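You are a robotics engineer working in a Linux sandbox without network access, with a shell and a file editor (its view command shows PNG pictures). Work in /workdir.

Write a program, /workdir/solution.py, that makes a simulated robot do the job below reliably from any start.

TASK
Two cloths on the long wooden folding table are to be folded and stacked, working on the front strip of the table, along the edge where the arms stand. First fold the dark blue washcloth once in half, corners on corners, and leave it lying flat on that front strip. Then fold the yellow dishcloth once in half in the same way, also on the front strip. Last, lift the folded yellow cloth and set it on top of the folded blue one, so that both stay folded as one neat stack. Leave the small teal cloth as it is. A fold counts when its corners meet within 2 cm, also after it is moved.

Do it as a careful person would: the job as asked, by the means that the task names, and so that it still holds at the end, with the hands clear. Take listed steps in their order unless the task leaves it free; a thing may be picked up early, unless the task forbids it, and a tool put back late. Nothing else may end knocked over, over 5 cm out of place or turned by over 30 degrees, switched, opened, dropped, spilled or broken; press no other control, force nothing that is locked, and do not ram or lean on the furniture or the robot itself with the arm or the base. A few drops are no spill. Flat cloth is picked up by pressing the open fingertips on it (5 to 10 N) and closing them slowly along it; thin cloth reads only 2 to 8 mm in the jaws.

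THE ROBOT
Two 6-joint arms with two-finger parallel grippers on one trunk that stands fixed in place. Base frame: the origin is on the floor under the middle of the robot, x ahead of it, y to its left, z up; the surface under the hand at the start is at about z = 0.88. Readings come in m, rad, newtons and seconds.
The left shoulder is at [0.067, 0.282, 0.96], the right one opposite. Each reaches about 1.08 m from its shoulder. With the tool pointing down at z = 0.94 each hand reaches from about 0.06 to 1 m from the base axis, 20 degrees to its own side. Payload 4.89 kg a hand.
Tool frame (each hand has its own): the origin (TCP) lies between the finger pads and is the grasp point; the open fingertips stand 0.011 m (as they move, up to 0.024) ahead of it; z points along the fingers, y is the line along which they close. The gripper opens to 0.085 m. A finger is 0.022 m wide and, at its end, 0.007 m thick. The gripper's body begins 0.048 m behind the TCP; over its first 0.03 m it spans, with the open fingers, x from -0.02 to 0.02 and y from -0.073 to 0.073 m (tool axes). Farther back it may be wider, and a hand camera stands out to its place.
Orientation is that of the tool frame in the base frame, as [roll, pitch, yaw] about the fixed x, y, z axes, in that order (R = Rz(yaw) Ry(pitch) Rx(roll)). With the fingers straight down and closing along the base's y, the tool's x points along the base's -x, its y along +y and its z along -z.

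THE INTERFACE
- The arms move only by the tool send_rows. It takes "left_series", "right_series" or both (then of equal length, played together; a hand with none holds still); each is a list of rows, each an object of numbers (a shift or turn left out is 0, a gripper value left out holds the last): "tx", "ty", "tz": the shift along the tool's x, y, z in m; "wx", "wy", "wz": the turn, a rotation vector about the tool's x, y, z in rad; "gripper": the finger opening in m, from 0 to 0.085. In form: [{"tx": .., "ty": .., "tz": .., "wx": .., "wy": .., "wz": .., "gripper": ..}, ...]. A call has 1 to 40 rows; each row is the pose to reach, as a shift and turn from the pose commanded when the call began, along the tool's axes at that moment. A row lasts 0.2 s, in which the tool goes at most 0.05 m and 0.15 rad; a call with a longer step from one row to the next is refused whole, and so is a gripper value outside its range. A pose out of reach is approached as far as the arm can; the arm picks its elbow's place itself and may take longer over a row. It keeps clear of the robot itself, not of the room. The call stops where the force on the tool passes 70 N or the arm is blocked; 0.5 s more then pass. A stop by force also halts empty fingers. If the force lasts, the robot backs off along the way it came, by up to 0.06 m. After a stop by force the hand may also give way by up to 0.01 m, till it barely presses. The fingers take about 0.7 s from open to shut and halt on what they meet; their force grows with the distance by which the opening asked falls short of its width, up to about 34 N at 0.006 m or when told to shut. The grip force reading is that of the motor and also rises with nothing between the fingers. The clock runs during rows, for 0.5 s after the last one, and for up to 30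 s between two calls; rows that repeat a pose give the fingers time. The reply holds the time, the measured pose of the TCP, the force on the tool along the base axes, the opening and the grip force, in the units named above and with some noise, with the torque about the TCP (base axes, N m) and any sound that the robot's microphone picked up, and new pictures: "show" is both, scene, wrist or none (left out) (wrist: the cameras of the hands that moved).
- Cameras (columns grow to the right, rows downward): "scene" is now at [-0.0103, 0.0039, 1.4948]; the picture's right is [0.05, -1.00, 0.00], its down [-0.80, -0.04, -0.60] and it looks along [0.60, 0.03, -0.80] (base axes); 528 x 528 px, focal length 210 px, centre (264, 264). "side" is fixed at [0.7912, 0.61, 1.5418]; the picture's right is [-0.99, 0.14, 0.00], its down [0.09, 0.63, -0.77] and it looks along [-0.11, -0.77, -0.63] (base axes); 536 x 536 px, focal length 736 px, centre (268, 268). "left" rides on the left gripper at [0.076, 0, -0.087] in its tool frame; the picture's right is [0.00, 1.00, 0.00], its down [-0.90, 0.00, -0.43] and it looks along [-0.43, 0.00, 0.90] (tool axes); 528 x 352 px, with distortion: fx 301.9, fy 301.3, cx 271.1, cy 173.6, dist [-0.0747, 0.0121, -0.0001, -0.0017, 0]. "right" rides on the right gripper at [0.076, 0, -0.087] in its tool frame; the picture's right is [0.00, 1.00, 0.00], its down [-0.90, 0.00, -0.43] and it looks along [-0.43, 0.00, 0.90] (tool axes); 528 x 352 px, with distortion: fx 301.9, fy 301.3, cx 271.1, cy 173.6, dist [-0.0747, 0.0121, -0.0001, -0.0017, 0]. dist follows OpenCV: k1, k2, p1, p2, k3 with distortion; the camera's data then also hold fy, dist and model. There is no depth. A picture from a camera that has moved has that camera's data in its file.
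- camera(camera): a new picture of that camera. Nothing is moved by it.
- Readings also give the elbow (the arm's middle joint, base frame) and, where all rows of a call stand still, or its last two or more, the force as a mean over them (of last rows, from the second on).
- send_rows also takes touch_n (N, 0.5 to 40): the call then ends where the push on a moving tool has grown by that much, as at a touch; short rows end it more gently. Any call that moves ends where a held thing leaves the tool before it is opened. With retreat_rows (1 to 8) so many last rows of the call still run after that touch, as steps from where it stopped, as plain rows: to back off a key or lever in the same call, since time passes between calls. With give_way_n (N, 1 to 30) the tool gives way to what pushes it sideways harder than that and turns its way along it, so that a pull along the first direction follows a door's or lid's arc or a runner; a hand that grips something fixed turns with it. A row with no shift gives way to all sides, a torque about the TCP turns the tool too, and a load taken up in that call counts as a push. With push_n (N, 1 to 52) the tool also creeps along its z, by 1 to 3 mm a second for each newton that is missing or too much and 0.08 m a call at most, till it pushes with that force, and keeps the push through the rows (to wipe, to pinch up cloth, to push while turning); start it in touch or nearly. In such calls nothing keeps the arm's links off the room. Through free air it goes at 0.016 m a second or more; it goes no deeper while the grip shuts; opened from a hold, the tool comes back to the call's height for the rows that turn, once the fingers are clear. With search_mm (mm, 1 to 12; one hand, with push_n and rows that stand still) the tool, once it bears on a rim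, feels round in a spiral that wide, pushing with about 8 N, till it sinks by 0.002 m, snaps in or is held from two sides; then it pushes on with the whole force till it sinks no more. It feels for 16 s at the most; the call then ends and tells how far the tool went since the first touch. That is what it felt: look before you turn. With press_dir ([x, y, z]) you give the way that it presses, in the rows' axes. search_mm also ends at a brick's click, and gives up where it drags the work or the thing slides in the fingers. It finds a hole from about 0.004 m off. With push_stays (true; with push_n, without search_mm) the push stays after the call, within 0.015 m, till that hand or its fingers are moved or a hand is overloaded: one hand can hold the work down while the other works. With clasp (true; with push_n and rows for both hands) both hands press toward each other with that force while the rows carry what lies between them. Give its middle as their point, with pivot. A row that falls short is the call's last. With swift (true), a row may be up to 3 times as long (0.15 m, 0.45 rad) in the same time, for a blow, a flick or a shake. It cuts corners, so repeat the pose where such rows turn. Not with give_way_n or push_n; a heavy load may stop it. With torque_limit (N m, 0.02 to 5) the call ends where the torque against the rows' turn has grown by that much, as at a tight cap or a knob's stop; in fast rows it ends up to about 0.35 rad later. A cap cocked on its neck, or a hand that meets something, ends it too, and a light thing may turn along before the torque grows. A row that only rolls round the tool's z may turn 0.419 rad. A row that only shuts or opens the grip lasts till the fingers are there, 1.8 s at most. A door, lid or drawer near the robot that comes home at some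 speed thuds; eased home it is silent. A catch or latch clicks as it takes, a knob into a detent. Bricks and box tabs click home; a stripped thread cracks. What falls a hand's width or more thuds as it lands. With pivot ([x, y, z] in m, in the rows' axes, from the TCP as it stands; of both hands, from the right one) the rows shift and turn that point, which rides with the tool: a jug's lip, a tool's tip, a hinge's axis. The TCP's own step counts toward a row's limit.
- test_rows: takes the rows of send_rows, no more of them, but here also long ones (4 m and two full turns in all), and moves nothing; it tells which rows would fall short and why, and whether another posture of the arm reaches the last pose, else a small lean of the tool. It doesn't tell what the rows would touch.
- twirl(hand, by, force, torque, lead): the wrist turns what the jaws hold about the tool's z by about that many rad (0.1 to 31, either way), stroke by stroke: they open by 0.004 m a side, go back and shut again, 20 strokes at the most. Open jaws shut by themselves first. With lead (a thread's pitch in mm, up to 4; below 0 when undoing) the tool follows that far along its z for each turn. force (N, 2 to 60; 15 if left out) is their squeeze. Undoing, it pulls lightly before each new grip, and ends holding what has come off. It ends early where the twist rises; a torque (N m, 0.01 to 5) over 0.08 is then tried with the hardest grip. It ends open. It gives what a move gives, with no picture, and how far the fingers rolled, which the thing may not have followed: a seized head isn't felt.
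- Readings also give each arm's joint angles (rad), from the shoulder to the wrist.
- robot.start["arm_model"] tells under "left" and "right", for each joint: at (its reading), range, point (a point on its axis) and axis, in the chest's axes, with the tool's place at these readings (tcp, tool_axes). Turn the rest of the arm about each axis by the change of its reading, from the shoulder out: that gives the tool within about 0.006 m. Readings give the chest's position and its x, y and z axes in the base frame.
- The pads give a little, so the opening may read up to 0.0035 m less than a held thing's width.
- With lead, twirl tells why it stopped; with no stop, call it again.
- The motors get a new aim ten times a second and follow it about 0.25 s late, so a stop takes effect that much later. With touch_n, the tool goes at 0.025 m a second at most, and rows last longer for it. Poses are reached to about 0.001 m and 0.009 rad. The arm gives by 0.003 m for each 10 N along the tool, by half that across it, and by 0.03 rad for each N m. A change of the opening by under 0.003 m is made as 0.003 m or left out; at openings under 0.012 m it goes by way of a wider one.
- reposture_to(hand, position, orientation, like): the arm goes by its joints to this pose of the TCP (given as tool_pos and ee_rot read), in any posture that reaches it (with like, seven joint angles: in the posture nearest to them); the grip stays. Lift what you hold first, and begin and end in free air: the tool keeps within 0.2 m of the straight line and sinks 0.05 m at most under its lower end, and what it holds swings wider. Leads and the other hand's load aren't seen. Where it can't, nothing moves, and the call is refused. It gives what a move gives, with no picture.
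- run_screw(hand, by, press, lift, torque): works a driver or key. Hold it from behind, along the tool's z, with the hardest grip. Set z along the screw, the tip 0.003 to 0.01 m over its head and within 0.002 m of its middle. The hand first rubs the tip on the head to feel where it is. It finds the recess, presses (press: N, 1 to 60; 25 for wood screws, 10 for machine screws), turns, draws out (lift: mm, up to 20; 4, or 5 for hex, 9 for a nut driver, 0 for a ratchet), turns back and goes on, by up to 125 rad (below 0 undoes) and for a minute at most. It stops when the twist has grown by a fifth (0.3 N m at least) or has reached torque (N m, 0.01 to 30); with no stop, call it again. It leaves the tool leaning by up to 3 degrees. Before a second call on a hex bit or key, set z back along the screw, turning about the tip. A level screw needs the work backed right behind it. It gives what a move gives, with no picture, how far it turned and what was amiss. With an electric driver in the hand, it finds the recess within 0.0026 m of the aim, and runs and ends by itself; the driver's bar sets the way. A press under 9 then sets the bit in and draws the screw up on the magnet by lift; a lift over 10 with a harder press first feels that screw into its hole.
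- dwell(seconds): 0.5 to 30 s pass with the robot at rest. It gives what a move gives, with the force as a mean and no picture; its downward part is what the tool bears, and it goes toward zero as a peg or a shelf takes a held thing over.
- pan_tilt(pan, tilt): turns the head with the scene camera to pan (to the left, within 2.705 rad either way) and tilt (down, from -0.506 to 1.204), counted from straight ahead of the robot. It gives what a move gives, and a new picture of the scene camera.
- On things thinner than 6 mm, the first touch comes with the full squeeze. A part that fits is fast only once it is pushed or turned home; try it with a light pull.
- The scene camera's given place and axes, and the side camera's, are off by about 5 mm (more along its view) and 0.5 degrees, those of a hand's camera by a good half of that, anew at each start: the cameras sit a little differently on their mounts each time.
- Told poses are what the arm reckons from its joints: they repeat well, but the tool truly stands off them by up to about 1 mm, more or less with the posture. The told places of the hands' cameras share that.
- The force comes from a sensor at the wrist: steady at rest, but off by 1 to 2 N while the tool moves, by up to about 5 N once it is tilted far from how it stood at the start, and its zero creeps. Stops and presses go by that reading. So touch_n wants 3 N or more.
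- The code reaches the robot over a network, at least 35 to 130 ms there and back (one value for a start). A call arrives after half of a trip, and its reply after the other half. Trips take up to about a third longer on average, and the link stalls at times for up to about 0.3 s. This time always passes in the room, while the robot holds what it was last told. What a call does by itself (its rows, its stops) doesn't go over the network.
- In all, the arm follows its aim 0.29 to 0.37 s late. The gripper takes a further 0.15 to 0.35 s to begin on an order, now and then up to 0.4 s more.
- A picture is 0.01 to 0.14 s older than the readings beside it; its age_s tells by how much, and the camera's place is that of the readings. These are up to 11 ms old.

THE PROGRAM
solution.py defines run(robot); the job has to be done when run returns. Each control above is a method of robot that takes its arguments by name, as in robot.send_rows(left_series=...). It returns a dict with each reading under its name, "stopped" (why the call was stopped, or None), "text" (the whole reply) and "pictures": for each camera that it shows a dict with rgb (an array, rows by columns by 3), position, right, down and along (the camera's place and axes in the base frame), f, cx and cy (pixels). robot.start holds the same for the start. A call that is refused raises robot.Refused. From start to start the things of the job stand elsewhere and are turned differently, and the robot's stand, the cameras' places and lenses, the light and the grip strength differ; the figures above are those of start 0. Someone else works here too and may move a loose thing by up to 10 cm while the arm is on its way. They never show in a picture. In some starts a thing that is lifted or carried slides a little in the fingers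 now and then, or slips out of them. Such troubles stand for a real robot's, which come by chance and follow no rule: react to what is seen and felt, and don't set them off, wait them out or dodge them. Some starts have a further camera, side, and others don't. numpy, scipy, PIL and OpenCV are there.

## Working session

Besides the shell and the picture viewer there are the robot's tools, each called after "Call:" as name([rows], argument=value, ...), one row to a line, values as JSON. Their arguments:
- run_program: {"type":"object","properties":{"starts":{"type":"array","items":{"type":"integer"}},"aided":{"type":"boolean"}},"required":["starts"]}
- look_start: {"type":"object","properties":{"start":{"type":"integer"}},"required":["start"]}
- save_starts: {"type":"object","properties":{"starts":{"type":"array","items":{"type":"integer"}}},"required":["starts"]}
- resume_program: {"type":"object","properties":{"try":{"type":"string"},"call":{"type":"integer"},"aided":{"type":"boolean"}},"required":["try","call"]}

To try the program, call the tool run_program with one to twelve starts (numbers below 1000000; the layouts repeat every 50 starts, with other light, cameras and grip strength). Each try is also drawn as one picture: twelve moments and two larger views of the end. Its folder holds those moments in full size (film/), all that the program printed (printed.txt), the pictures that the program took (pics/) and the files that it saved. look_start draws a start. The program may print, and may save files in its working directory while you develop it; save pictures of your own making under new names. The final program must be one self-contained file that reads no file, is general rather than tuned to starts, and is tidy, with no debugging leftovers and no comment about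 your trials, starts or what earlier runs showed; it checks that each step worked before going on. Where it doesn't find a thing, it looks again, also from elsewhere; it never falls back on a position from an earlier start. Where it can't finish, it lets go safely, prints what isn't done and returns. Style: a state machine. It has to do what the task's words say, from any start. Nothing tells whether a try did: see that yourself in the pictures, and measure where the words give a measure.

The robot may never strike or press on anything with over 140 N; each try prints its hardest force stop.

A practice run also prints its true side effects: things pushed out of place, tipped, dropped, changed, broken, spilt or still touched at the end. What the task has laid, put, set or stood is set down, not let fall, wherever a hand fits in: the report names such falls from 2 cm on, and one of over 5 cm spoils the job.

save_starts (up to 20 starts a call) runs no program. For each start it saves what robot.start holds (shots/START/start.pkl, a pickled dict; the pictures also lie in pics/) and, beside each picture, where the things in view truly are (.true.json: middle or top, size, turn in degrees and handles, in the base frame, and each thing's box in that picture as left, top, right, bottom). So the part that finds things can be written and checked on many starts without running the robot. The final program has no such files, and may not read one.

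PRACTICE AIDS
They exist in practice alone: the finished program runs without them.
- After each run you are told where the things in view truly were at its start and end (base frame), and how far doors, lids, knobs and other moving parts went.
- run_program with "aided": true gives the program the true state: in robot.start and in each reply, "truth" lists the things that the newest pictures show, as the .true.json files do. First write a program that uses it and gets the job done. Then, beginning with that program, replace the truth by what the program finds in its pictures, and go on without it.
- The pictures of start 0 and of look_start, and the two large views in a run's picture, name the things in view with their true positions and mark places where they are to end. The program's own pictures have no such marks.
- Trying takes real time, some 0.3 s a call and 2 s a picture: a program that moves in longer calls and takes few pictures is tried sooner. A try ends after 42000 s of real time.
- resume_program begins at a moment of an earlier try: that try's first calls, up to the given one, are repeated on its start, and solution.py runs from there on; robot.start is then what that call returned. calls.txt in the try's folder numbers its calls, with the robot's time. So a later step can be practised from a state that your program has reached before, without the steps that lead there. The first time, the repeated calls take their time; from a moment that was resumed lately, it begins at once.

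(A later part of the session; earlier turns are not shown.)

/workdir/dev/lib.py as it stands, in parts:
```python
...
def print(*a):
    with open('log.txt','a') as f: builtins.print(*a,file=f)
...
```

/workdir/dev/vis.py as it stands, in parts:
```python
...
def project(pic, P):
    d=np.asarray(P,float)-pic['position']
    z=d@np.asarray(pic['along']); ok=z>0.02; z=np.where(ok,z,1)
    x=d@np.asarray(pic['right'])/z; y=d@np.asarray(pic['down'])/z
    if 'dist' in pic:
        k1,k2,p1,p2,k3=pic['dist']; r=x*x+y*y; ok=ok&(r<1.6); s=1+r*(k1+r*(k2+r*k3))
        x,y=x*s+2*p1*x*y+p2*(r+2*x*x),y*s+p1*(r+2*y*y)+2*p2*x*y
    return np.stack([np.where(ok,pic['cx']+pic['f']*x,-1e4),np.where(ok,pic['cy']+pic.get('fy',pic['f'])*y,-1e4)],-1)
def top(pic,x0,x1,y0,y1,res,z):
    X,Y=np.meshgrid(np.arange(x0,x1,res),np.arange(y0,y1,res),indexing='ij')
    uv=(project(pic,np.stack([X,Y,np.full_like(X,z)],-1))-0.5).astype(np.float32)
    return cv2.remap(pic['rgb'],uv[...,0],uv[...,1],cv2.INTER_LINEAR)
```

View /tmp/m.png

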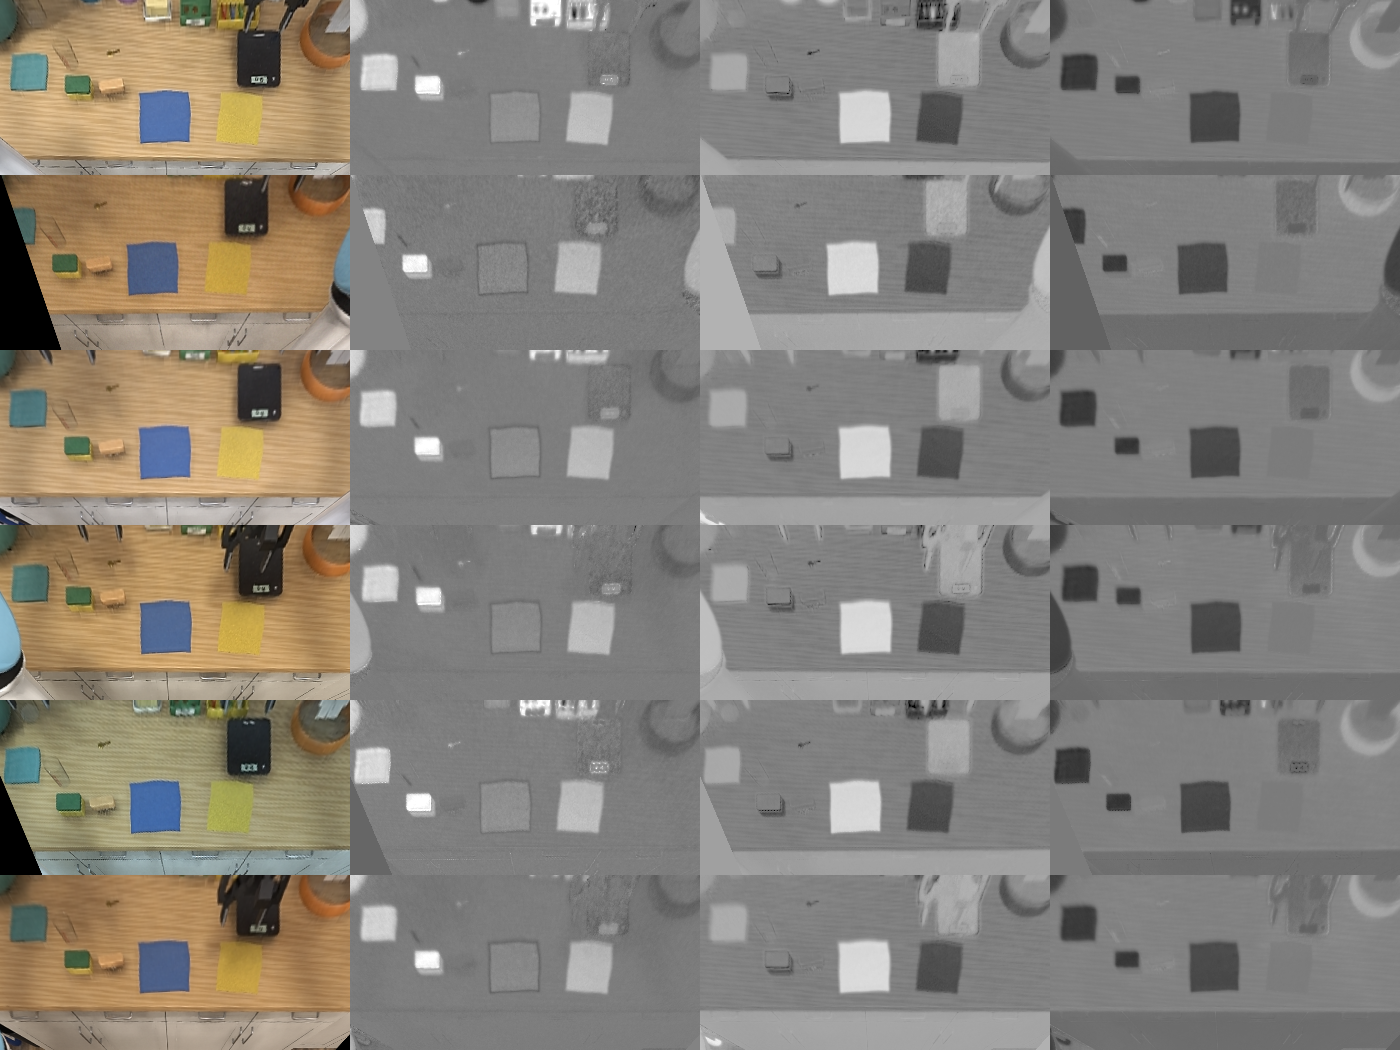

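```bash
cd /workdir/dev; cat lib.py; cat ids.py | head -30; cat e5.py; cat vis.py
```

```text
import numpy as np, cv2, json, pickle, time
from scipy.spatial.transform import Rotation as Rot
from PIL import Image
np.set_printoptions(precision=4, suppress=True, linewidth=160)
import builtins
def print(*a):
    with open('log.txt','a') as f: builtins.print(*a,file=f)
R0 = np.diag([-1., 1., -1.])
def rz(a): return Rot.from_euler('z', a).as_matrix()
def rv(v): return Rot.from_rotvec(v).as_matrix()
def tip(g): return 0.011 + np.sqrt(0.0575**2 - (g/2 - 0.0055)**2) - 0.044
def look_R(cam_dir, up=(0,0,1)):
    # tool orientation whose camera looks along cam_dir, camera above the tool
    a=np.array(cam_dir,float); a/=np.linalg.norm(a)
    d=np.array(up,float); d=d-a*(a@d); d/=np.linalg.norm(d); d=-d
    r=np.cross(d,a)
    C=np.stack([r,d,a],1); Ct=np.array([[0,1,0],[-.903,0,-.43],[-.43,0,.903]]).T
    return Rot.from_matrix(C@Ct.T).as_matrix()
class Bot:
    def __init__(s, robot):
        s.r = robot; s.last = robot.start; s.n=0
        s.g = {h: s.last[h+'_finger_gap'] for h in ('left','right')}
    def pose(s, h):
        return np.array(s.last[h+'_tool_pos']), Rot.from_euler('xyz', s.last[h+'_ee_rot']).as_matrix()
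    def rows(s, paths, **kw):
        a = {}
        for h, path in paths.items():
            p0, Ra = s.pose(h); rows = []
            for p, R, g in path:
                t = Ra.T @ (np.array(p) - p0); w = Rot.from_matrix(Ra.T @ R).as_rotvec()
                row = dict(zip(('tx','ty','tz','wx','wy','wz'), map(float, [*t, *w])))
                if g is not None: row['gripper'] = float(g)
                rows.append(row)
            a[h+'_series'] = rows
        return s.raw(**a, **kw)
    def raw(s, **kw):
        s.last = s.r.send_rows(**kw)
        if s.last['stopped']: print('   STOP', s.last['stopped'])
        return s.last
    def go(s, goals, step=0.04, turn=0.12, **kw):
        n = 1
        for h,(p,R,g) in goals.items():
            p0,Ra = s.pose(h)
            n = max(n, int(np.ceil(np.linalg.norm(np.array(p)-p0)/step)), int(np.ceil(Rot.from_matrix(Ra.T@R).magnitude()/turn)))
        paths = {}
        for h,(p,R,g) in goals.items():
            p0,Ra = s.pose(h); w = Rot.from_matrix(Ra.T@R).as_rotvec()
            paths[h] = [(p0+(np.array(p)-p0)*k/n, Ra@rv(w*k/n), g) for k in range(1,n+1)]
        for i in range(0,n,40):
            s.rows({h:v[i:i+40] for h,v in paths.items()}, **kw)
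        return s.last
    def say(s, tag, hands=('left','right')):
        L=s.last
        print(f"[{L['clock']:.1f}] {tag}", ' | '.join(f"{h[0]} p={np.array(L[h+'_tool_pos'])} F={np.array(L[h+'_wrist_force'])} g={L[h+'_finger_gap']:.4f} gf={L[h+'_finger_force']}" for h in hands))
    def shot(s, cam, tag=''):
        o = s.r.camera(camera=cam); s.n+=1
        pic=o['pictures'][cam]
        Image.fromarray(pic['rgb']).save(f'v{s.n:02d}_{cam}_{tag}.png')
        T=s.truth(o,tag)
        pickle.dump(dict(pic=pic,truth=T,tag=tag,cam=cam,read={k:v for k,v in o.items() if k not in('pictures','truth')}),open(f'v{s.n:02d}_{cam}_{tag}.pkl','wb'))
        return o
    def truth(s,o,tag=''):
        T=o.get('truth') or []
        if isinstance(T,dict): T=T.get('things',[])
        out={}
        for t in T:
            if t['name'] in ('blue washcloth','yellow dishcloth'):
                out[t['name'][:4]]=t
        if tag:
            for k,t in out.items(): print('    ',tag,k,t['own_corners'],'top',t['top_z'],'c',t['centre'],'gap',np.round(1000*(np.array(t['own_corners'])[[3,2]]-np.array(t['own_corners'])[[0,1]])).astype(int).tolist())
        return out
IDS={0: [0.6321, 0.3157, 1.1281, 0.5874, -0.2362, 1.0955], 1: [0.6283, 0.3877, 1.1506, 0.5434, -0.1386, 1.12], 2: [0.5783, 0.2816, 1.1721, 0.6827, -0.3068, 1.0645], 3: [0.5128, 0.2267, 1.1687, 0.6282, -0.3159, 1.1117], 4: [0.4805, 0.2879, 1.1638, 0.5698, -0.1759, 1.1175], 5: [0.6493, 0.2022, 1.0811, 0.5316, -0.1768, 1.108], 6: [0.5079, 0.2371, 1.1638, 0.5233, -0.203, 1.1489], 7: [0.5213, 0.2061, 1.1032, 0.6165, -0.2359, 1.0814], 8: [0.675, 0.394, 1.0944, 0.5362, -0.1632, 1.17], 9: [0.6311, 0.336, 1.1268, 0.527, -0.1911, 1.1335], 10: [0.564, 0.261, 1.1506, 0.5377, -0.2966, 1.1132], 11: [0.4866, 0.2786, 1.1523, 0.6136, -0.2683,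 1.1442], 12: [0.6575, 0.29, 1.0982, 0.5149, -0.2216, 1.1572], 13: [0.6119, 0.2891, 1.1271, 0.4981, -0.2561, 1.1502], 14: [0.6253, 0.2988, 1.076, 0.5204, -0.2093, 1.1719], 15: [0.5983, 0.2321, 1.1543, 0.6315, -0.2522, 1.1238], 16: [0.5842, 0.248, 1.1677, 0.5326, -0.1736, 1.1104], 17: [0.5344, 0.169, 1.1717, 0.6155, -0.2406, 1.0638], 18: [0.5414, 0.1445, 1.1076, 0.5614, -0.256, 1.1223], 19: [0.5281, 0.188, 1.17, 0.5944, -0.2421, 1.1105]}
def start_id(robot):
    v=np.array(list(robot.start['left_tool_pos'])+list(robot.start['right_tool_pos']))
    return min(IDS,key=lambda k:np.linalg.norm(np.array(IDS[k])-v))
Z=np.array([0,0,1.]); H=('left','right'); ZT=0.88
def unit(v):
    v=np.array(v,float); v[2]=0; return v/np.linalg.norm(v)
def hand_R(h,u,tilt=0):
    # u: direction far->near ; tilt>0 leans the body toward u
    yaw=np.arctan2(-u[1],-u[0])
    R=rz(yaw+(-np.pi/2 if h=='left' else np.pi/2))@R0
    return rv(np.cross(Z,u)*tilt)@R
def pinch(b,pts,inward,u,P,tag):
    # pts: where the inner finger's face stands
    g0=P['g0']
    R={h:hand_R(h,u) for h in H}
    c={h:pts[h]-inward*g0/2 for h in H}
    for h in H: c[h][2]=ZT+tip(g0)+0.008
    b.go({h:(c[h]+0.04*Z,R[h],g0) for h in H})
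    b.go({h:(c[h],R[h],g0) for h in H},step=0.02); b.say('above')
    press(b,H,P['F'])
    gs=list(np.linspace(g0,0.015,5)[1:])
    a={}
    for h in H:
        _,Rh=b.pose(h); sg=np.sign(Rh[:,1]@inward)
        a[h+'_series']=[{'gripper':float(g),'ty':float(sg*P['follow']*(g0-g)/2)} for g in gs]
    b.raw(**a,push_n=P['F']); b.say('half')
    for h in H:
        _,Rh=b.pose(h); sg=np.sign(Rh[:,1]@inward)
        a[h+'_series']=[{'gripper':0.0,'ty':float(sg*P['follow']*y)} for y in (0.002,0.004,0.005,0.005,0.005)]
    b.raw(**a,push_n=P['F']); b.say('shut')
    b.shot('left',tag+'shut'); b.shot('right',tag)
def press(b,hands,F):
    for _ in range(4):
        b.raw(**{h+'_series':[{}]*4 for h in hands},push_n=F); b.say('press')
        if all(b.last[h+'_wrist_force'][2]>F-2.5 for h in hands): break
def slide(b,P):
    C=corners(b,'yell'); c=C.mean(0); d=np.array([-0.02,0.075,0]); p=c+unit(d)*P['lead']
    R=rz(np.pi/2)@R0; p[2]=ZT+tip(0.085)+0.008
    b.go({'right':(p+0.08*Z,R,0.085),'left':([0.5,0.2,1.08],hand_R('left',np.array([-1.,0,0])),0.085)}); b.shot('right','look'); b.shot('left','look')
    b.go({'right':(p,R,0.085)},step=0.02); press(b,['right'],5)
    p0,_=b.pose('right'); n=8; a=P['yaw']
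    b.rows({'right':[(c+d*k/n+rz(a*k/n)@(p0-c),rz(a*k/n)@R,None) for k in range(1,n+1)]},push_n=5); b.say('slid')
    p0,R=b.pose('right'); b.go({'right':(p0+0.12*Z,R,None)}); b.shot('right','slid')
def tips(b):
    return {h:b.pose(h)[0]+b.pose(h)[1][:,2]*tip(0.004) for h in H}
def path(b,pts,u,tilts,**kw):
    paths={}
    for h in H:
        paths[h]=[]
        for p,t in zip(pts[h],tilts):
            R=hand_R(h,u,t); paths[h].append((p-R[:,2]*tip(0.004),R,None))
    b.rows(paths,**kw)
def release(b,u,P,tag):
    b.raw(left_series=[{'gripper':0.02}]*2,right_series=[{'gripper':0.02}]*2); b.say('open'); 
    b.go({h:(b.pose(h)[0]-b.pose(h)[1][:,2]*0.04,b.pose(h)[1],None) for h in H},step=0.01)
    b.go({h:(b.pose(h)[0]+0.10*Z-u*0.05,hand_R(h,u),0.085) for h in H})
    b.shot('left',tag+'done'); b.shot('right',tag)
def corners(b,name):
    C=np.array(b.truth(b.r.camera(camera='scene'))[name]['own_corners']); return C
def fold(b,name,P):
    C=corners(b,name); near={'left':C[0],'right':C[1]}; far={'left':C[3],'right':C[2]}
    v=unit(far['left']-far['right']); u=np.cross(Z,v); sg={'left':1,'right':-1}
    pinch(b,{h:far[h]+u*P['d']-v*sg[h]*P['inset'] for h in H},u,u,P,name)
    C=corners(b,name); near={'left':C[0],'right':C[1]}
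    t0=tips(b); pts={}
    n=20
    for h in H:
        e=near[h]-v*sg[h]*P['inset']-u*P['short']; e[2]=ZT+P['zend']
        A=np.linspace(0,np.pi,n+1)[1:]
        pts[h]=[t0[h]+(e-t0[h])*(1-np.cos(a))/2+Z*P['hgt']*np.sin(a) for a in A]
    tl=np.linspace(0,P['tilt'],n+1)[1:]
    for i,j in((0,16),(16,20)):
        path(b,{h:pts[h][i:j] for h in H},u,tl[i:j]); b.say('arc'); b.shot('left',name+'arc')
    release(b,u,P,name)

def stack(b,P):
    T=b.truth(b.r.camera(camera='scene')); C=np.array(T['yell']['own_corners']); B=np.array(T['blue']['own_corners'])
    near={'left':(C[0]+C[3])/2,'right':(C[1]+C[2])/2}; sg={'left':1,'right':-1}
    v=unit(near['left']-near['right']); u=np.cross(Z,v); W=0.095
    pinch(b,{h:near[h]-u*(W-P['d3'])-v*sg[h]*P['inset3'] for h in H},u,u,P,'st')
    t0=tips(b); n=10; Wh=W-P['d3']
    A=np.linspace(0,np.pi/2,n+1)[1:]
    path(b,{h:[t0[h]+u*Wh*(1-np.cos(a))*0.7+Z*0.13*np.sin(a) for a in A] for h in H},u,[0]*n); b.say('up'); b.shot('left','stup')
    bn={'left':(B[0]+B[3])/2,'right':(B[1]+B[2])/2}; v2=unit(bn['left']-bn['right']); u2=np.cross(Z,v2)
    m=(bn['left']+bn['right'])/2; half=np.linalg.norm(t0['left']-t0['right'])/2
    L=Wh+0.005; w=u2 if P['flip'] else -u2          # travel direction
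    m=m-u2*0.047
    e={h:m+v2*sg[h]*half+w*(0.047-P['d3']+0.004) for h in H}
    for h in H: e[h][2]=ZT+0.022
    run_=L+0.013+P['drag']; top=L-0.003
    b.go({h:(e[h]-w*run_+Z*(0.11+0.024),hand_R(h,u2),None) for h in H},step=0.02); b.say('over'); b.shot('left','stover'); b.shot('scene')
    n=16; S=np.linspace(0,1,n+1)[1:]
    pts={h:[e[h]-w*run_+Z*z for z in (0.1,0.09,top)]+[e[h]-w*run_*(1-s)+Z*top*np.interp(s,[0,0.3,P['flat'],1.001],[1,0.8,0,0]) for s in S] for h in H}
    tl=[0,0,0]+list(np.minimum(1,S*1.3)*P['tilt3']*(w@u2))
    for i,j in((0,10),(10,19)):
        path(b,{h:pts[h][i:j] for h in H},u2,tl[i:j]); b.say('lay'); b.shot('left','stlay')
    release(b,u2,P,'st')
def pat(b,name):
    C=corners(b,name); sg={'left':1,'right':-1}; top={'left':C[3],'right':C[2]}; v=unit(C[3]-C[2]); u=np.cross(Z,v)
    p={h:top[h]-u*0.006-v*sg[h]*0.011 for h in H}
    for h in H: p[h][2]=ZT+0.024+0.015
    b.go({h:(p[h]+0.03*Z,hand_R(h,u),0.0) for h in H}); b.go({h:(p[h],hand_R(h,u),0.0) for h in H}); press(b,H,9)
    b.raw(left_series=[{}]*8,right_series=[{}]*8,push_n=9)
    b.go({h:(p[h]+0.06*Z,hand_R(h,u),0.0) for h in H}); b.shot('left',name+'pat')
def run(robot):
    b=Bot(robot); k=start_id(robot)
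    P=dict(g0=0.034,F=7,follow=1,d=0.021,d3=0.024,inset=0.016,inset3=0.02,short=0.030,zend=0.018,hgt=0.07,tilt=0.5,tilt3=0.3,drag=0.012,flat=0.92,lead=0.02,yaw=0.1,flip=0,pat=0)
    P.update({5:dict(pat=1),6:dict(flip=1),8:dict(tilt3=0.0,d=0.018),11:dict(flip=1,tilt3=0.6,d=0.024),13:dict(tilt3=0.6,drag=0.022,d3=0.028,g0=0.038),14:dict(flip=1,d3=0.02,drag=0.022,pat=1)}[k]); print(k,P)
    fold(b,'blue',P)
    if P['pat']: pat(b,'blue')
    slide(b,P); P['short']-=0.009; fold(b,'yell',P)
    if P['pat']: pat(b,'yell')
    stack(b,P)
    b.shot('scene','end')
import numpy as np, cv2
def project(pic, P):
    d=np.asarray(P,float)-pic['position']
    z=d@np.asarray(pic['along']); ok=z>0.02; z=np.where(ok,z,1)
    x=d@np.asarray(pic['right'])/z; y=d@np.asarray(pic['down'])/z
    if 'dist' in pic:
        k1,k2,p1,p2,k3=pic['dist']; r=x*x+y*y; ok=ok&(r<1.6); s=1+r*(k1+r*(k2+r*k3))
        x,y=x*s+2*p1*x*y+p2*(r+2*x*x),y*s+p1*(r+2*y*y)+2*p2*x*y
    return np.stack([np.where(ok,pic['cx']+pic['f']*x,-1e4),np.where(ok,pic['cy']+pic.get('fy',pic['f'])*y,-1e4)],-1)
def top(pic,x0,x1,y0,y1,res,z):
    X,Y=np.meshgrid(np.arange(x0,x1,res),np.arange(y0,y1,res),indexing='ij')
    uv=(project(pic,np.stack([X,Y,np.full_like(X,z)],-1))-0.5).astype(np.float32)
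    return cv2.remap(pic['rgb'],uv[...,0],uv[...,1],cv2.INTER_LINEAR)
```

```bash
cd /workdir; ls; ls runs; ls runs/007_*/ | head -60; cat dev/t1.py; cat summ.py; cat dev/mont.py
```

```text
dev
pics
runs
shots
solution.py
start0
summ.py
002_start0
003_start0
003_start10
003_start12
003_start9
004_start1
004_start2
004_start3
004_start4
004_start5
004_start6
004_start7
004_start8
005_start1
005_start2
005_start3
005_start4
005_start7
006_start0
007_start11
007_start13
007_start14
007_start5
007_start6
007_start8
runs/007_start11/:
calls.txt
film
film.png
log.txt
pics
printed.txt
solution.py
v01_left_blueshut.pkl
v01_left_blueshut.png
v02_right_blue.pkl
v02_right_blue.png
v03_left_bluearc.pkl
v03_left_bluearc.png
v04_left_bluearc.pkl
v04_left_bluearc.png
v05_left_bluedone.pkl
v05_left_bluedone.png
v06_right_blue.pkl
v06_right_blue.png
v07_right_look.pkl
v07_right_look.png
v08_left_look.pkl
v08_left_look.png
v09_right_slid.pkl
v09_right_slid.png
v10_left_yellshut.pkl
v10_left_yellshut.png
v11_right_yell.pkl
v11_right_yell.png
v12_left_yellarc.pkl
v12_left_yellarc.png
v13_left_yellarc.pkl
v13_left_yellarc.png
v14_left_yelldone.pkl
v14_left_yelldone.png
v15_right_yell.pkl
v15_right_yell.png
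v16_left_stshut.pkl
v16_left_stshut.png
v17_right_st.pkl
v17_right_st.png
v18_left_stup.pkl
v18_left_stup.png
v19_left_stover.pkl
v19_left_stover.png
v20_scene_.pkl
v20_scene_.png
v21_left_stlay.pkl
v21_left_stlay.png
v22_left_stlay.pkl
v22_left_stlay.png
v23_left_stdone.pkl
v23_left_stdone.png
v24_right_st.pkl
v24_right_st.png
v25_scene_end.pkl
v25_scene_end.png

runs/007_start13/:
import pickle,glob,json
from vis import *
from PIL import Image
rows=[]
for s in (0,2,3,5,8,16):
    st=pickle.load(open(f'../shots/{s}/start.pkl','rb')); row=[]
    im=top(st['pictures']['scene'],0.3,1.0,-0.7,0.7,0.004,0.882)
    L=np.log(im.astype(float)+8); ok=im.sum(-1)>0
    rg=L[...,0]-L[...,1]; gb=L[...,1]-L[...,2]
    m=(slice(55,110),slice(60,290)); r0=np.median(rg[m]); g0=np.median(gb[m]); print(s,round(r0,2),round(g0,2))
    fy=(gb-g0)-1.8*(rg-r0); fb=-(gb-g0)
    g=lambda f:np.repeat(np.clip(128+f*128,0,255).astype(np.uint8)[...,None],3,-1)
    rows.append(np.concatenate([im[::-1,::-1],g(fy)[::-1,::-1],g(fb)[::-1,::-1],g(rg-r0)[::-1,::-1]],1))
Image.fromarray(np.concatenate(rows,0)).save('/tmp/m.png')
import json,glob,pickle,numpy as np,sys
for s in sorted(int(p.split('/')[1]) for p in glob.glob('shots/*')):
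    th={}
    for f in glob.glob(f'shots/{s}/pics/*.true.json'):
        for t in json.load(open(f))['things']: th.setdefault(t['name'],t)
    st=pickle.load(open(f'shots/{s}/start.pkl','rb'))
    out=f"{s:3d} "
    for n in ['blue washcloth','yellow dishcloth','teal baby washcloth']:
        t=th.get(n)
        if not t: out+=' none '; continue
        c=np.array(t['own_corners']); e=np.roll(c,-1,0)-c
        out+=f"{n[:4]} {t['centre'][0]:.3f},{t['centre'][1]:+.3f},{t['centre'][2]:.3f} {np.linalg.norm(e[0]):.3f}x{np.linalg.norm(e[1]):.3f} {np.degrees(np.arctan2(e[0,1],e[0,0])):+4.0f} | "
    t=th['folding table front']; out+=f"{t['top']} {t['yaw']} {'side' in st['pictures']}"
    print(out)
import sys,glob
from PIL import Image, ImageDraw
cols=int(sys.argv[1]); sc=float(sys.argv[2]); fs=sys.argv[3:]
ims=[Image.open(f).convert('RGB') for f in fs]
w=int(max(m.width for m in ims)*sc); h=int(max(m.height for m in ims)*sc)
W=Image.new('RGB',(w*cols,h*((len(ims)+cols-1)//cols)))
for i,(f,m) in enumerate(zip(fs,ims)):
    m=m.resize((int(m.width*sc),int(m.height*sc)),Image.LANCZOS); ImageDraw.Draw(m).text((3,3),'/'.join(f.split('/')[-2:]),fill=(255,0,0)); W.paste(m,(i%cols*w,i//cols*h))
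W.save('/tmp/m.png')
```

View /workdir/runs/007_start11/film.png

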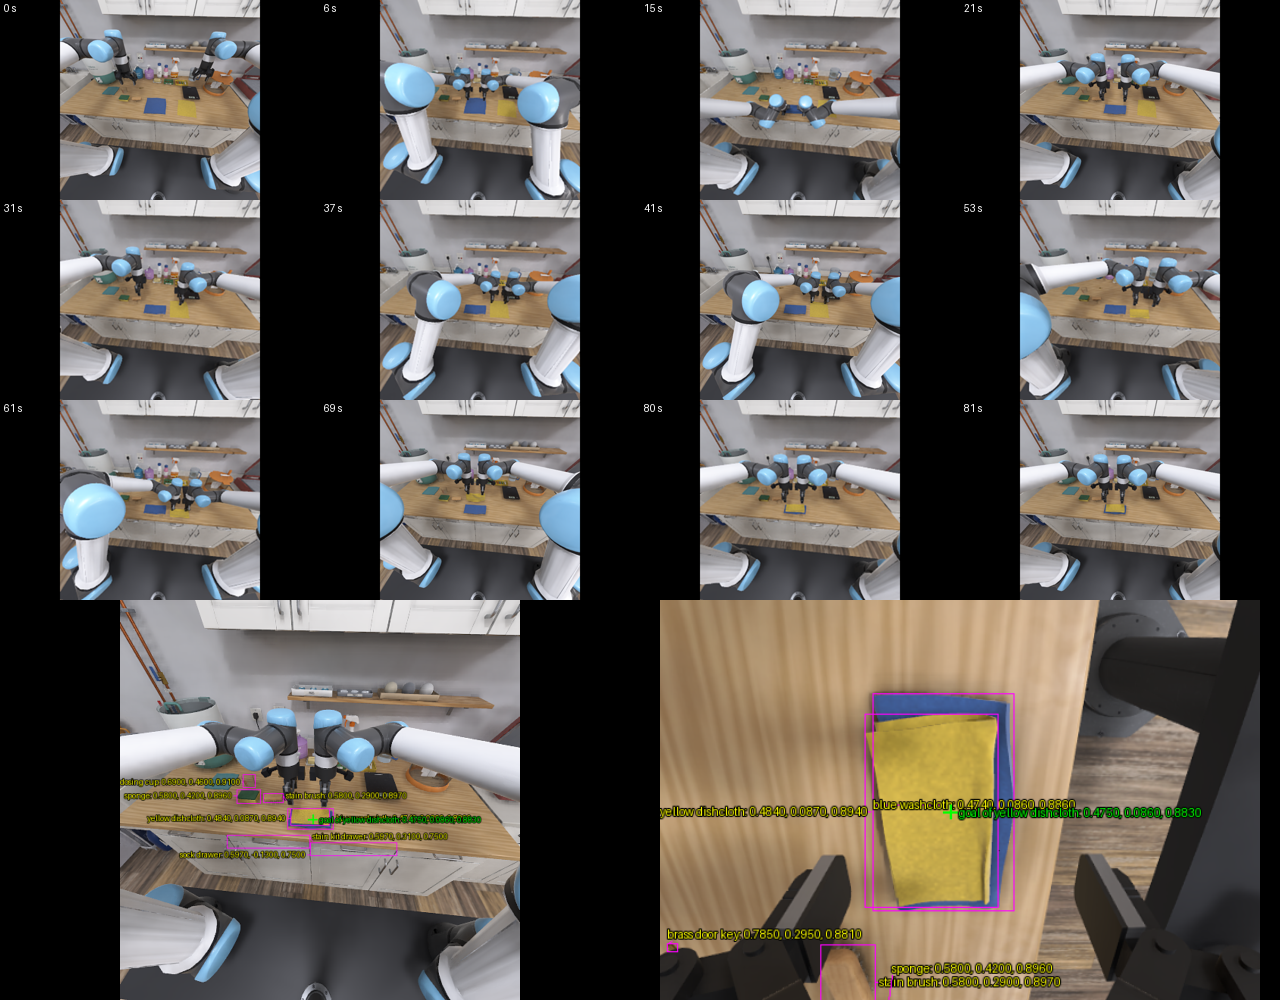

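```bash
cd /workdir; python3 summ.py; cat runs/007_start11/printed.txt; python3 dev/mont.py 4 0.75 runs/007_start11/v0[5-9]*.png runs/007_start11/v1[045678]*.png runs/007_start11/v23*.png
```

```text
  0 blue 0.528,+0.038,0.883 0.198x0.199  -88 | yell 0.528,-0.262,0.881 0.169x0.197  -94 | teal 0.699,+0.577,0.883 0.138x0.137  -89 | [0.495, 0.04, 0.88] -90.0 True
  1 blue 0.578,+0.088,0.883 0.198x0.199  -88 | yell 0.578,-0.212,0.881 0.169x0.197  -94 | teal 0.749,+0.627,0.883 0.138x0.137  -89 | [0.545, 0.09, 0.88] -90.0 True
  2 blue 0.628,+0.088,0.883 0.198x0.199  -88 | yell 0.628,-0.212,0.881 0.169x0.197  -94 |  none [0.595, 0.09, 0.88] -90.0 True
  3 blue 0.578,+0.038,0.883 0.198x0.199  -88 | yell 0.578,-0.262,0.881 0.169x0.197  -94 |  none [0.545, 0.04, 0.88] -90.0 True
  4 blue 0.628,+0.088,0.883 0.198x0.199  -88 | yell 0.628,-0.212,0.881 0.169x0.197  -94 |  none [0.595, 0.09, 0.88] -90.0 True
  5 blue 0.578,+0.038,0.883 0.198x0.199  -88 | yell 0.578,-0.262,0.881 0.169x0.197  -94 | teal 0.749,+0.577,0.883 0.138x0.137  -89 | [0.545, 0.04, 0.88] -90.0 True
  6 blue 0.578,+0.038,0.883 0.198x0.199  -88 | yell 0.578,-0.262,0.881 0.169x0.197  -94 |  none [0.545, 0.04, 0.88] -90.0 True
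  7 blue 0.628,-0.012,0.883 0.198x0.199  -88 | yell 0.628,-0.312,0.881 0.169x0.197  -94 |  none [0.595, -0.01, 0.88] -90.0 True
  8 blue 0.578,+0.088,0.883 0.198x0.199  -88 | yell 0.578,-0.212,0.881 0.169x0.197  -94 | teal 0.749,+0.627,0.883 0.138x0.137  -89 | [0.545, 0.09, 0.88] -90.0 True
  9 blue 0.528,+0.038,0.883 0.198x0.199  -88 | yell 0.528,-0.262,0.881 0.169x0.197  -94 | teal 0.699,+0.577,0.883 0.138x0.137  -89 | [0.495, 0.04, 0.88] -90.0 True
 10 blue 0.528,+0.038,0.883 0.198x0.199  -88 | yell 0.528,-0.262,0.881 0.169x0.197  -94 | teal 0.699,+0.577,0.883 0.138x0.137  -89 | [0.495, 0.04, 0.88] -90.0 True
 11 blue 0.528,+0.088,0.883 0.198x0.199  -88 | yell 0.528,-0.212,0.881 0.169x0.197  -94 |  none [0.495, 0.09, 0.88] -90.0 True
 12 blue 0.528,+0.038,0.883 0.198x0.199  -88 | yell 0.528,-0.262,0.881 0.169x0.197  -94 | teal 0.699,+0.577,0.883 0.138x0.137  -89 | [0.495, 0.04, 0.88] -90.0 True
 13 blue 0.528,+0.038,0.883 0.198x0.199  -88 | yell 0.528,-0.262,0.881 0.169x0.197  -94 | teal 0.699,+0.577,0.883 0.138x0.137  -89 | [0.495, 0.04, 0.88] -90.0 True
 14 blue 0.578,+0.038,0.883 0.198x0.199  -88 | yell 0.578,-0.262,0.881 0.169x0.197  -94 | teal 0.749,+0.577,0.883 0.138x0.137  -89 | [0.545, 0.04, 0.88] -90.0 True
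 15 blue 0.628,+0.038,0.883 0.198x0.199  -88 | yell 0.628,-0.262,0.881 0.169x0.197  -94 |  none [0.595, 0.04, 0.88] -90.0 True
 16 blue 0.628,+0.038,0.883 0.198x0.199  -88 | yell 0.628,-0.262,0.881 0.169x0.197  -94 |  none [0.595, 0.04, 0.88] -90.0 True
 17 blue 0.528,+0.038,0.883 0.198x0.199  -88 | yell 0.528,-0.262,0.881 0.169x0.197  -94 |  none [0.495, 0.04, 0.88] -90.0 True
 18 blue 0.578,-0.012,0.883 0.198x0.199  -88 | yell 0.578,-0.312,0.881 0.169x0.197  -94 |  none [0.545, -0.01, 0.88] -90.0 True
 19 blue 0.578,+0.038,0.883 0.198x0.199  -88 | yell 0.578,-0.262,0.881 0.169x0.197  -94 |  none [0.545, 0.04, 0.88] -90.0 True
```

View /tmp/m.png

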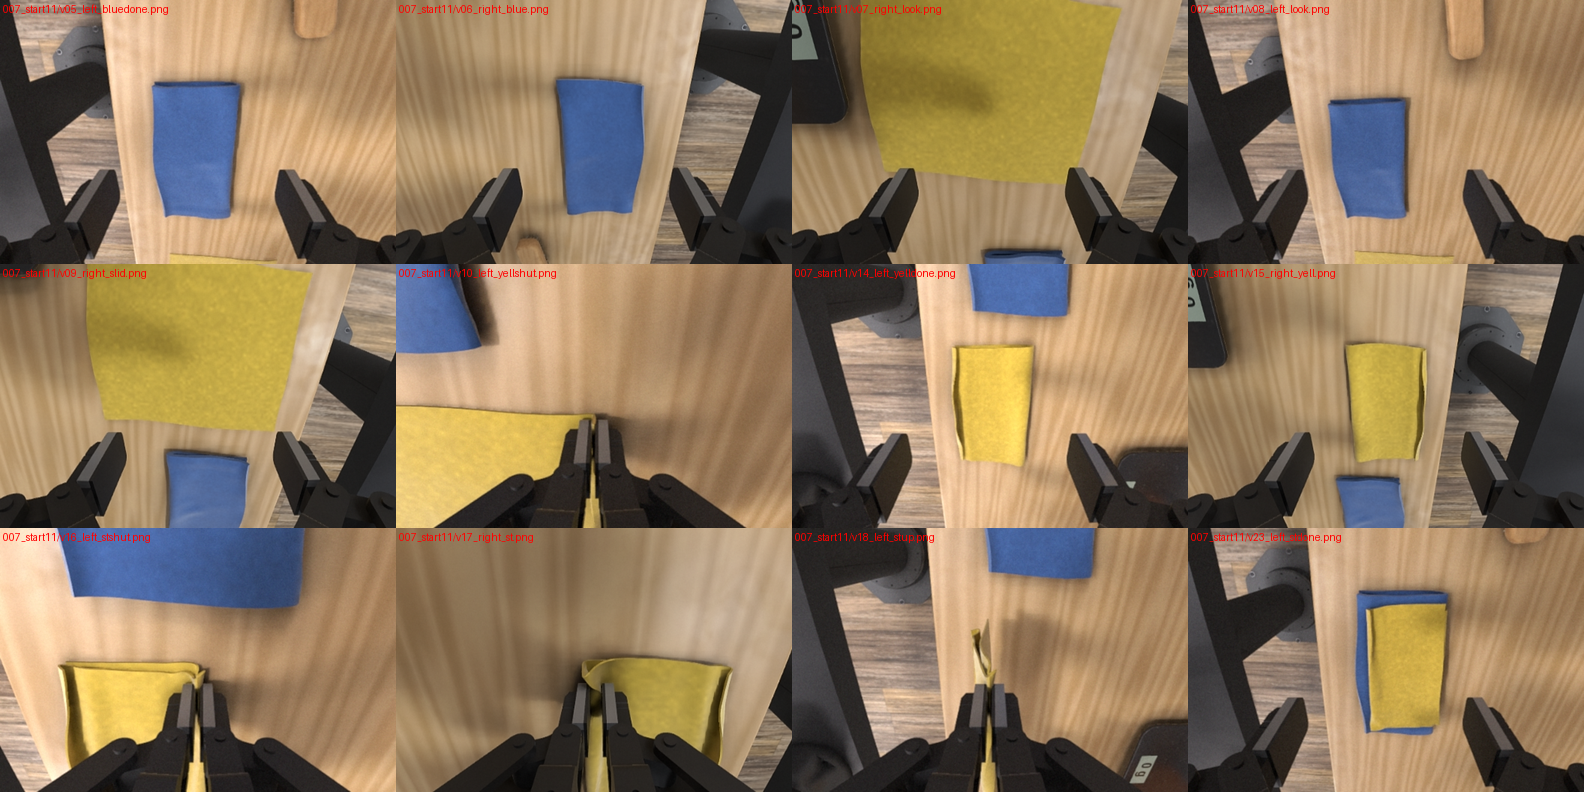

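```bash
cd /workdir/dev; cat > t2.py <<'E'
import pickle,glob,json
from vis import *
from scipy.spatial.transform import Rotation as Rot
np.set_printoptions(precision=1,suppress=True)
def chroma(im):
    L=np.log(im.astype(float)+8); return L[...,0]-L[...,1],L[...,1]-L[...,2]
for f in sorted(glob.glob('../runs/00[457]*/*right_look.pkl')+glob.glob('../runs/00[457]*/*right_slid.pkl')):
    d=pickle.load(open(f,'rb')); pic=d['pic']; T=d['truth']
    if 'yell' not in T: continue
    C=np.array(T['yell']['own_corners']); rd=d['read']
    R=Rot.from_euler('xyz',rd['right_ee_rot']).as_matrix(); p=np.array(rd['right_tool_pos'])
    rg,gb=chroma(pic['rgb']); s=(gb-1.8*rg).astype(np.float32)
    out=[]
    for a,b,rng in((C[1],C[0],(0.3,0.7)),(C[2],C[3],(0.3,0.7)),(C[0],C[3],(0.4,0.6))):
        t=(b-a)/np.linalg.norm(b-a); n=np.array([t[1],-t[0],0])
        if n@(a-C.mean(0))<0: n=-n
        P=a+np.linspace(*rng,20)[:,None,None]*(b-a)+np.arange(-15,16,0.5)[None,:,None]*0.001*n
        uv=(project(pic,P)-0.5).astype(np.float32); pr=np.median(cv2.remap(s,uv[...,0],uv[...,1],1),0)
        mid=(pr[:8].mean()+pr[-8:].mean())/2; out.append(-15+0.5*(pr>mid).sum()-0.25)
    # fingers
    dark=(pic['rgb'].max(-1)<0.55*np.median(pic['rgb'].max(-1)))
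    cols=[]
    for r in range(255,275):
        l=np.nonzero(dark[r,100:264])[0]; q=np.nonzero(dark[r,264:430])[0]
        if len(l) and len(q): cols.append((l.max()+100+q.min()+264+1)/2)
    print(f[8:22],d['tag'],'h=%.3f'%(pic['position'][2]-0.88),'near,far,left out',np.array(out),'xerr %.1f size %.1f'%((out[1]-out[0])/2,out[0]+out[1]),'finger mm %.1f'%((np.median(cols)-pic['cx'])/pic['f']*118))
E
python3 t2.py
```

```text
Traceback (most recent call last):
  File "/workdir/dev/t2.py", line 11, in <module>
    R=Rot.from_euler('xyz',rd['right_ee_rot']).as_matrix(); p=np.array(rd['right_tool_pos'])
                           ~~^^^^^^^^^^^^^^^^
KeyError: 'right_ee_rot'
```

```bash
cd /workdir/dev; sed -i '/R=Rot.from_euler/d' t2.py; python3 t2.py; python3 -c "
import pickle
d=pickle.load(open('../runs/007_start11/v07_right_look.pkl','rb')); print(d['read']); print({k:v for k,v in d['pic'].items() if k!='rgb'})"
```

```text
005_start1/v09 look h=0.185 near,far,left out [-0.2  9.8  0.8] xerr 5.0 size 9.5 finger mm 0.9
005_start1/v11 slid h=0.217 near,far,left out [-0.2  9.2  0.8] xerr 4.8 size 9.0 finger mm 0.7
005_start2/v09 look h=0.184 near,far,left out [ 1.8 11.2 -1.8] xerr 4.8 size 13.0 finger mm 1.3
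005_start2/v11 slid h=0.218 near,far,left out [ 1.8 10.2 -2.8] xerr 4.2 size 12.0 finger mm -10.2
005_start3/v09 look h=0.186 near,far,left out [-3.2 10.8  0.2] xerr 7.0 size 7.5 finger mm -2.4
005_start3/v11 slid h=0.217 near,far,left out [-2.8 10.2 -0.8] xerr 6.5 size 7.5 finger mm 10.5
005_start4/v09 look h=0.185 near,far,left out [ 0.8  4.8 -1.2] xerr 2.0 size 5.5 finger mm 0.2
005_start4/v11 slid h=0.217 near,far,left out [ 0.8  4.2 -1.2] xerr 1.8 size 5.0 finger mm 0.2
005_start7/v09 look h=0.186 near,far,left out [ 0.2  4.2 -2.2] xerr 2.0 size 4.5 finger mm 0.9
005_start7/v11 slid h=0.216 near,far,left out [ 1.2  3.8 -1.8] xerr 1.2 size 5.0 finger mm 9.2
007_start11/v0 look h=0.186 near,far,left out [-6.2  7.8 -0.2] xerr 7.0 size 1.5 finger mm -1.8
007_start11/v0 slid h=0.217 near,far,left out [-5.8  7.8  0.2] xerr 6.8 size 2.0 finger mm 1.7
007_start13/v0 look h=0.185 near,far,left out [-2.8  4.8 -1.8] xerr 3.8 size 2.0 finger mm -0.0
007_start13/v0 slid h=0.217 near,far,left out [-1.8  4.2 -1.8] xerr 3.0 size 2.5 finger mm 11.0
007_start14/v0 look h=0.186 near,far,left out [ 1.8 -0.8 -1.2] xerr -1.2 size 1.0 finger mm 3.1
007_start14/v1 slid h=0.217 near,far,left out [ 1.8 -0.2 -0.2] xerr -1.0 size 1.5 finger mm 13.3
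007_start5/v08 look h=0.185 near,far,left out [-0.2  7.8  3.2] xerr 4.0 size 7.5 finger mm -1.4
007_start5/v10 slid h=0.217 near,far,left out [-0.8  8.2  3.2] xerr 4.5 size 7.5 finger mm 10.7
007_start6/v07 look h=0.186 near,far,left out [-1.2 11.2  1.2] xerr 6.2 size 10.0 finger mm 0.9
007_start6/v09 slid h=0.218 near,far,left out [-1.8 10.8  0.8] xerr 6.2 size 9.0 finger mm 3.6
007_start8/v07 look h=0.185 near,far,left out [0.2 3.2 1.8] xerr 1.5 size 3.5 finger mm 0.5
007_start8/v09 slid h=0.217 near,far,left out [0.8 3.2 2.2] xerr 1.2 size 4.0 finger mm -4.4
{'stopped': None, 'text': 'taken', 'taken': ''}
{'position': array([ 0.5213, -0.2683,  1.066 ]), 'right': array([-1.0e+00, -3.3e-03,  8.0e-04]), 'down': array([-0.0027,  0.9043,  0.4267]), 'along': array([-0.0021,  0.4267, -0.9043]), 'f': 301.9, 'cx': 271.1, 'cy': 173.6, 'fy': 301.3, 'dist': array([-0.0747,  0.0121, -0.0001, -0.0017,  0.    ]), 'model': 'radial', 'age_s': 0.044}
```

```bash
cd /workdir/dev; cat > t3.py <<'E'
import pickle,glob,json
from vis import *
from PIL import Image
rows=[]
for s in (0,2,5,7,16):
    st=pickle.load(open(f'../shots/{s}/start.pkl','rb'))
    im=top(st['pictures']['scene'],0.25,0.95,-0.6,0.6,0.003,0.88).copy()
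    t=[t for t in json.load(open(f'../shots/{s}/pics/000_scene.true.json'))['things'] if t['name']=='folding table front']
    L=np.log(im.astype(float)+8)
    rg=L[...,0]-L[...,1]; gb=L[...,1]-L[...,2]; v=L.mean(-1)
    m=(slice(70,150),slice(40,360)); r0=np.median(rg[m]); g0=np.median(gb[m]); v0=np.median(v[m])
    g=lambda f:np.repeat(np.clip(128+f*128,0,255).astype(np.uint8)[...,None],3,-1)
    if t: im[int((t[0]['top'][0]-0.11-0.25)/0.003),::20]=(255,0,0)
    rows.append(np.concatenate([im[::-1,::-1],g((rg+gb-r0-g0)*1.5)[::-1,::-1],g((v-v0)*1.5)[::-1,::-1]],1))
Image.fromarray(np.concatenate(rows,0)).save('/tmp/m.png')
E
python3 t3.py
```

```text
(no output)
```

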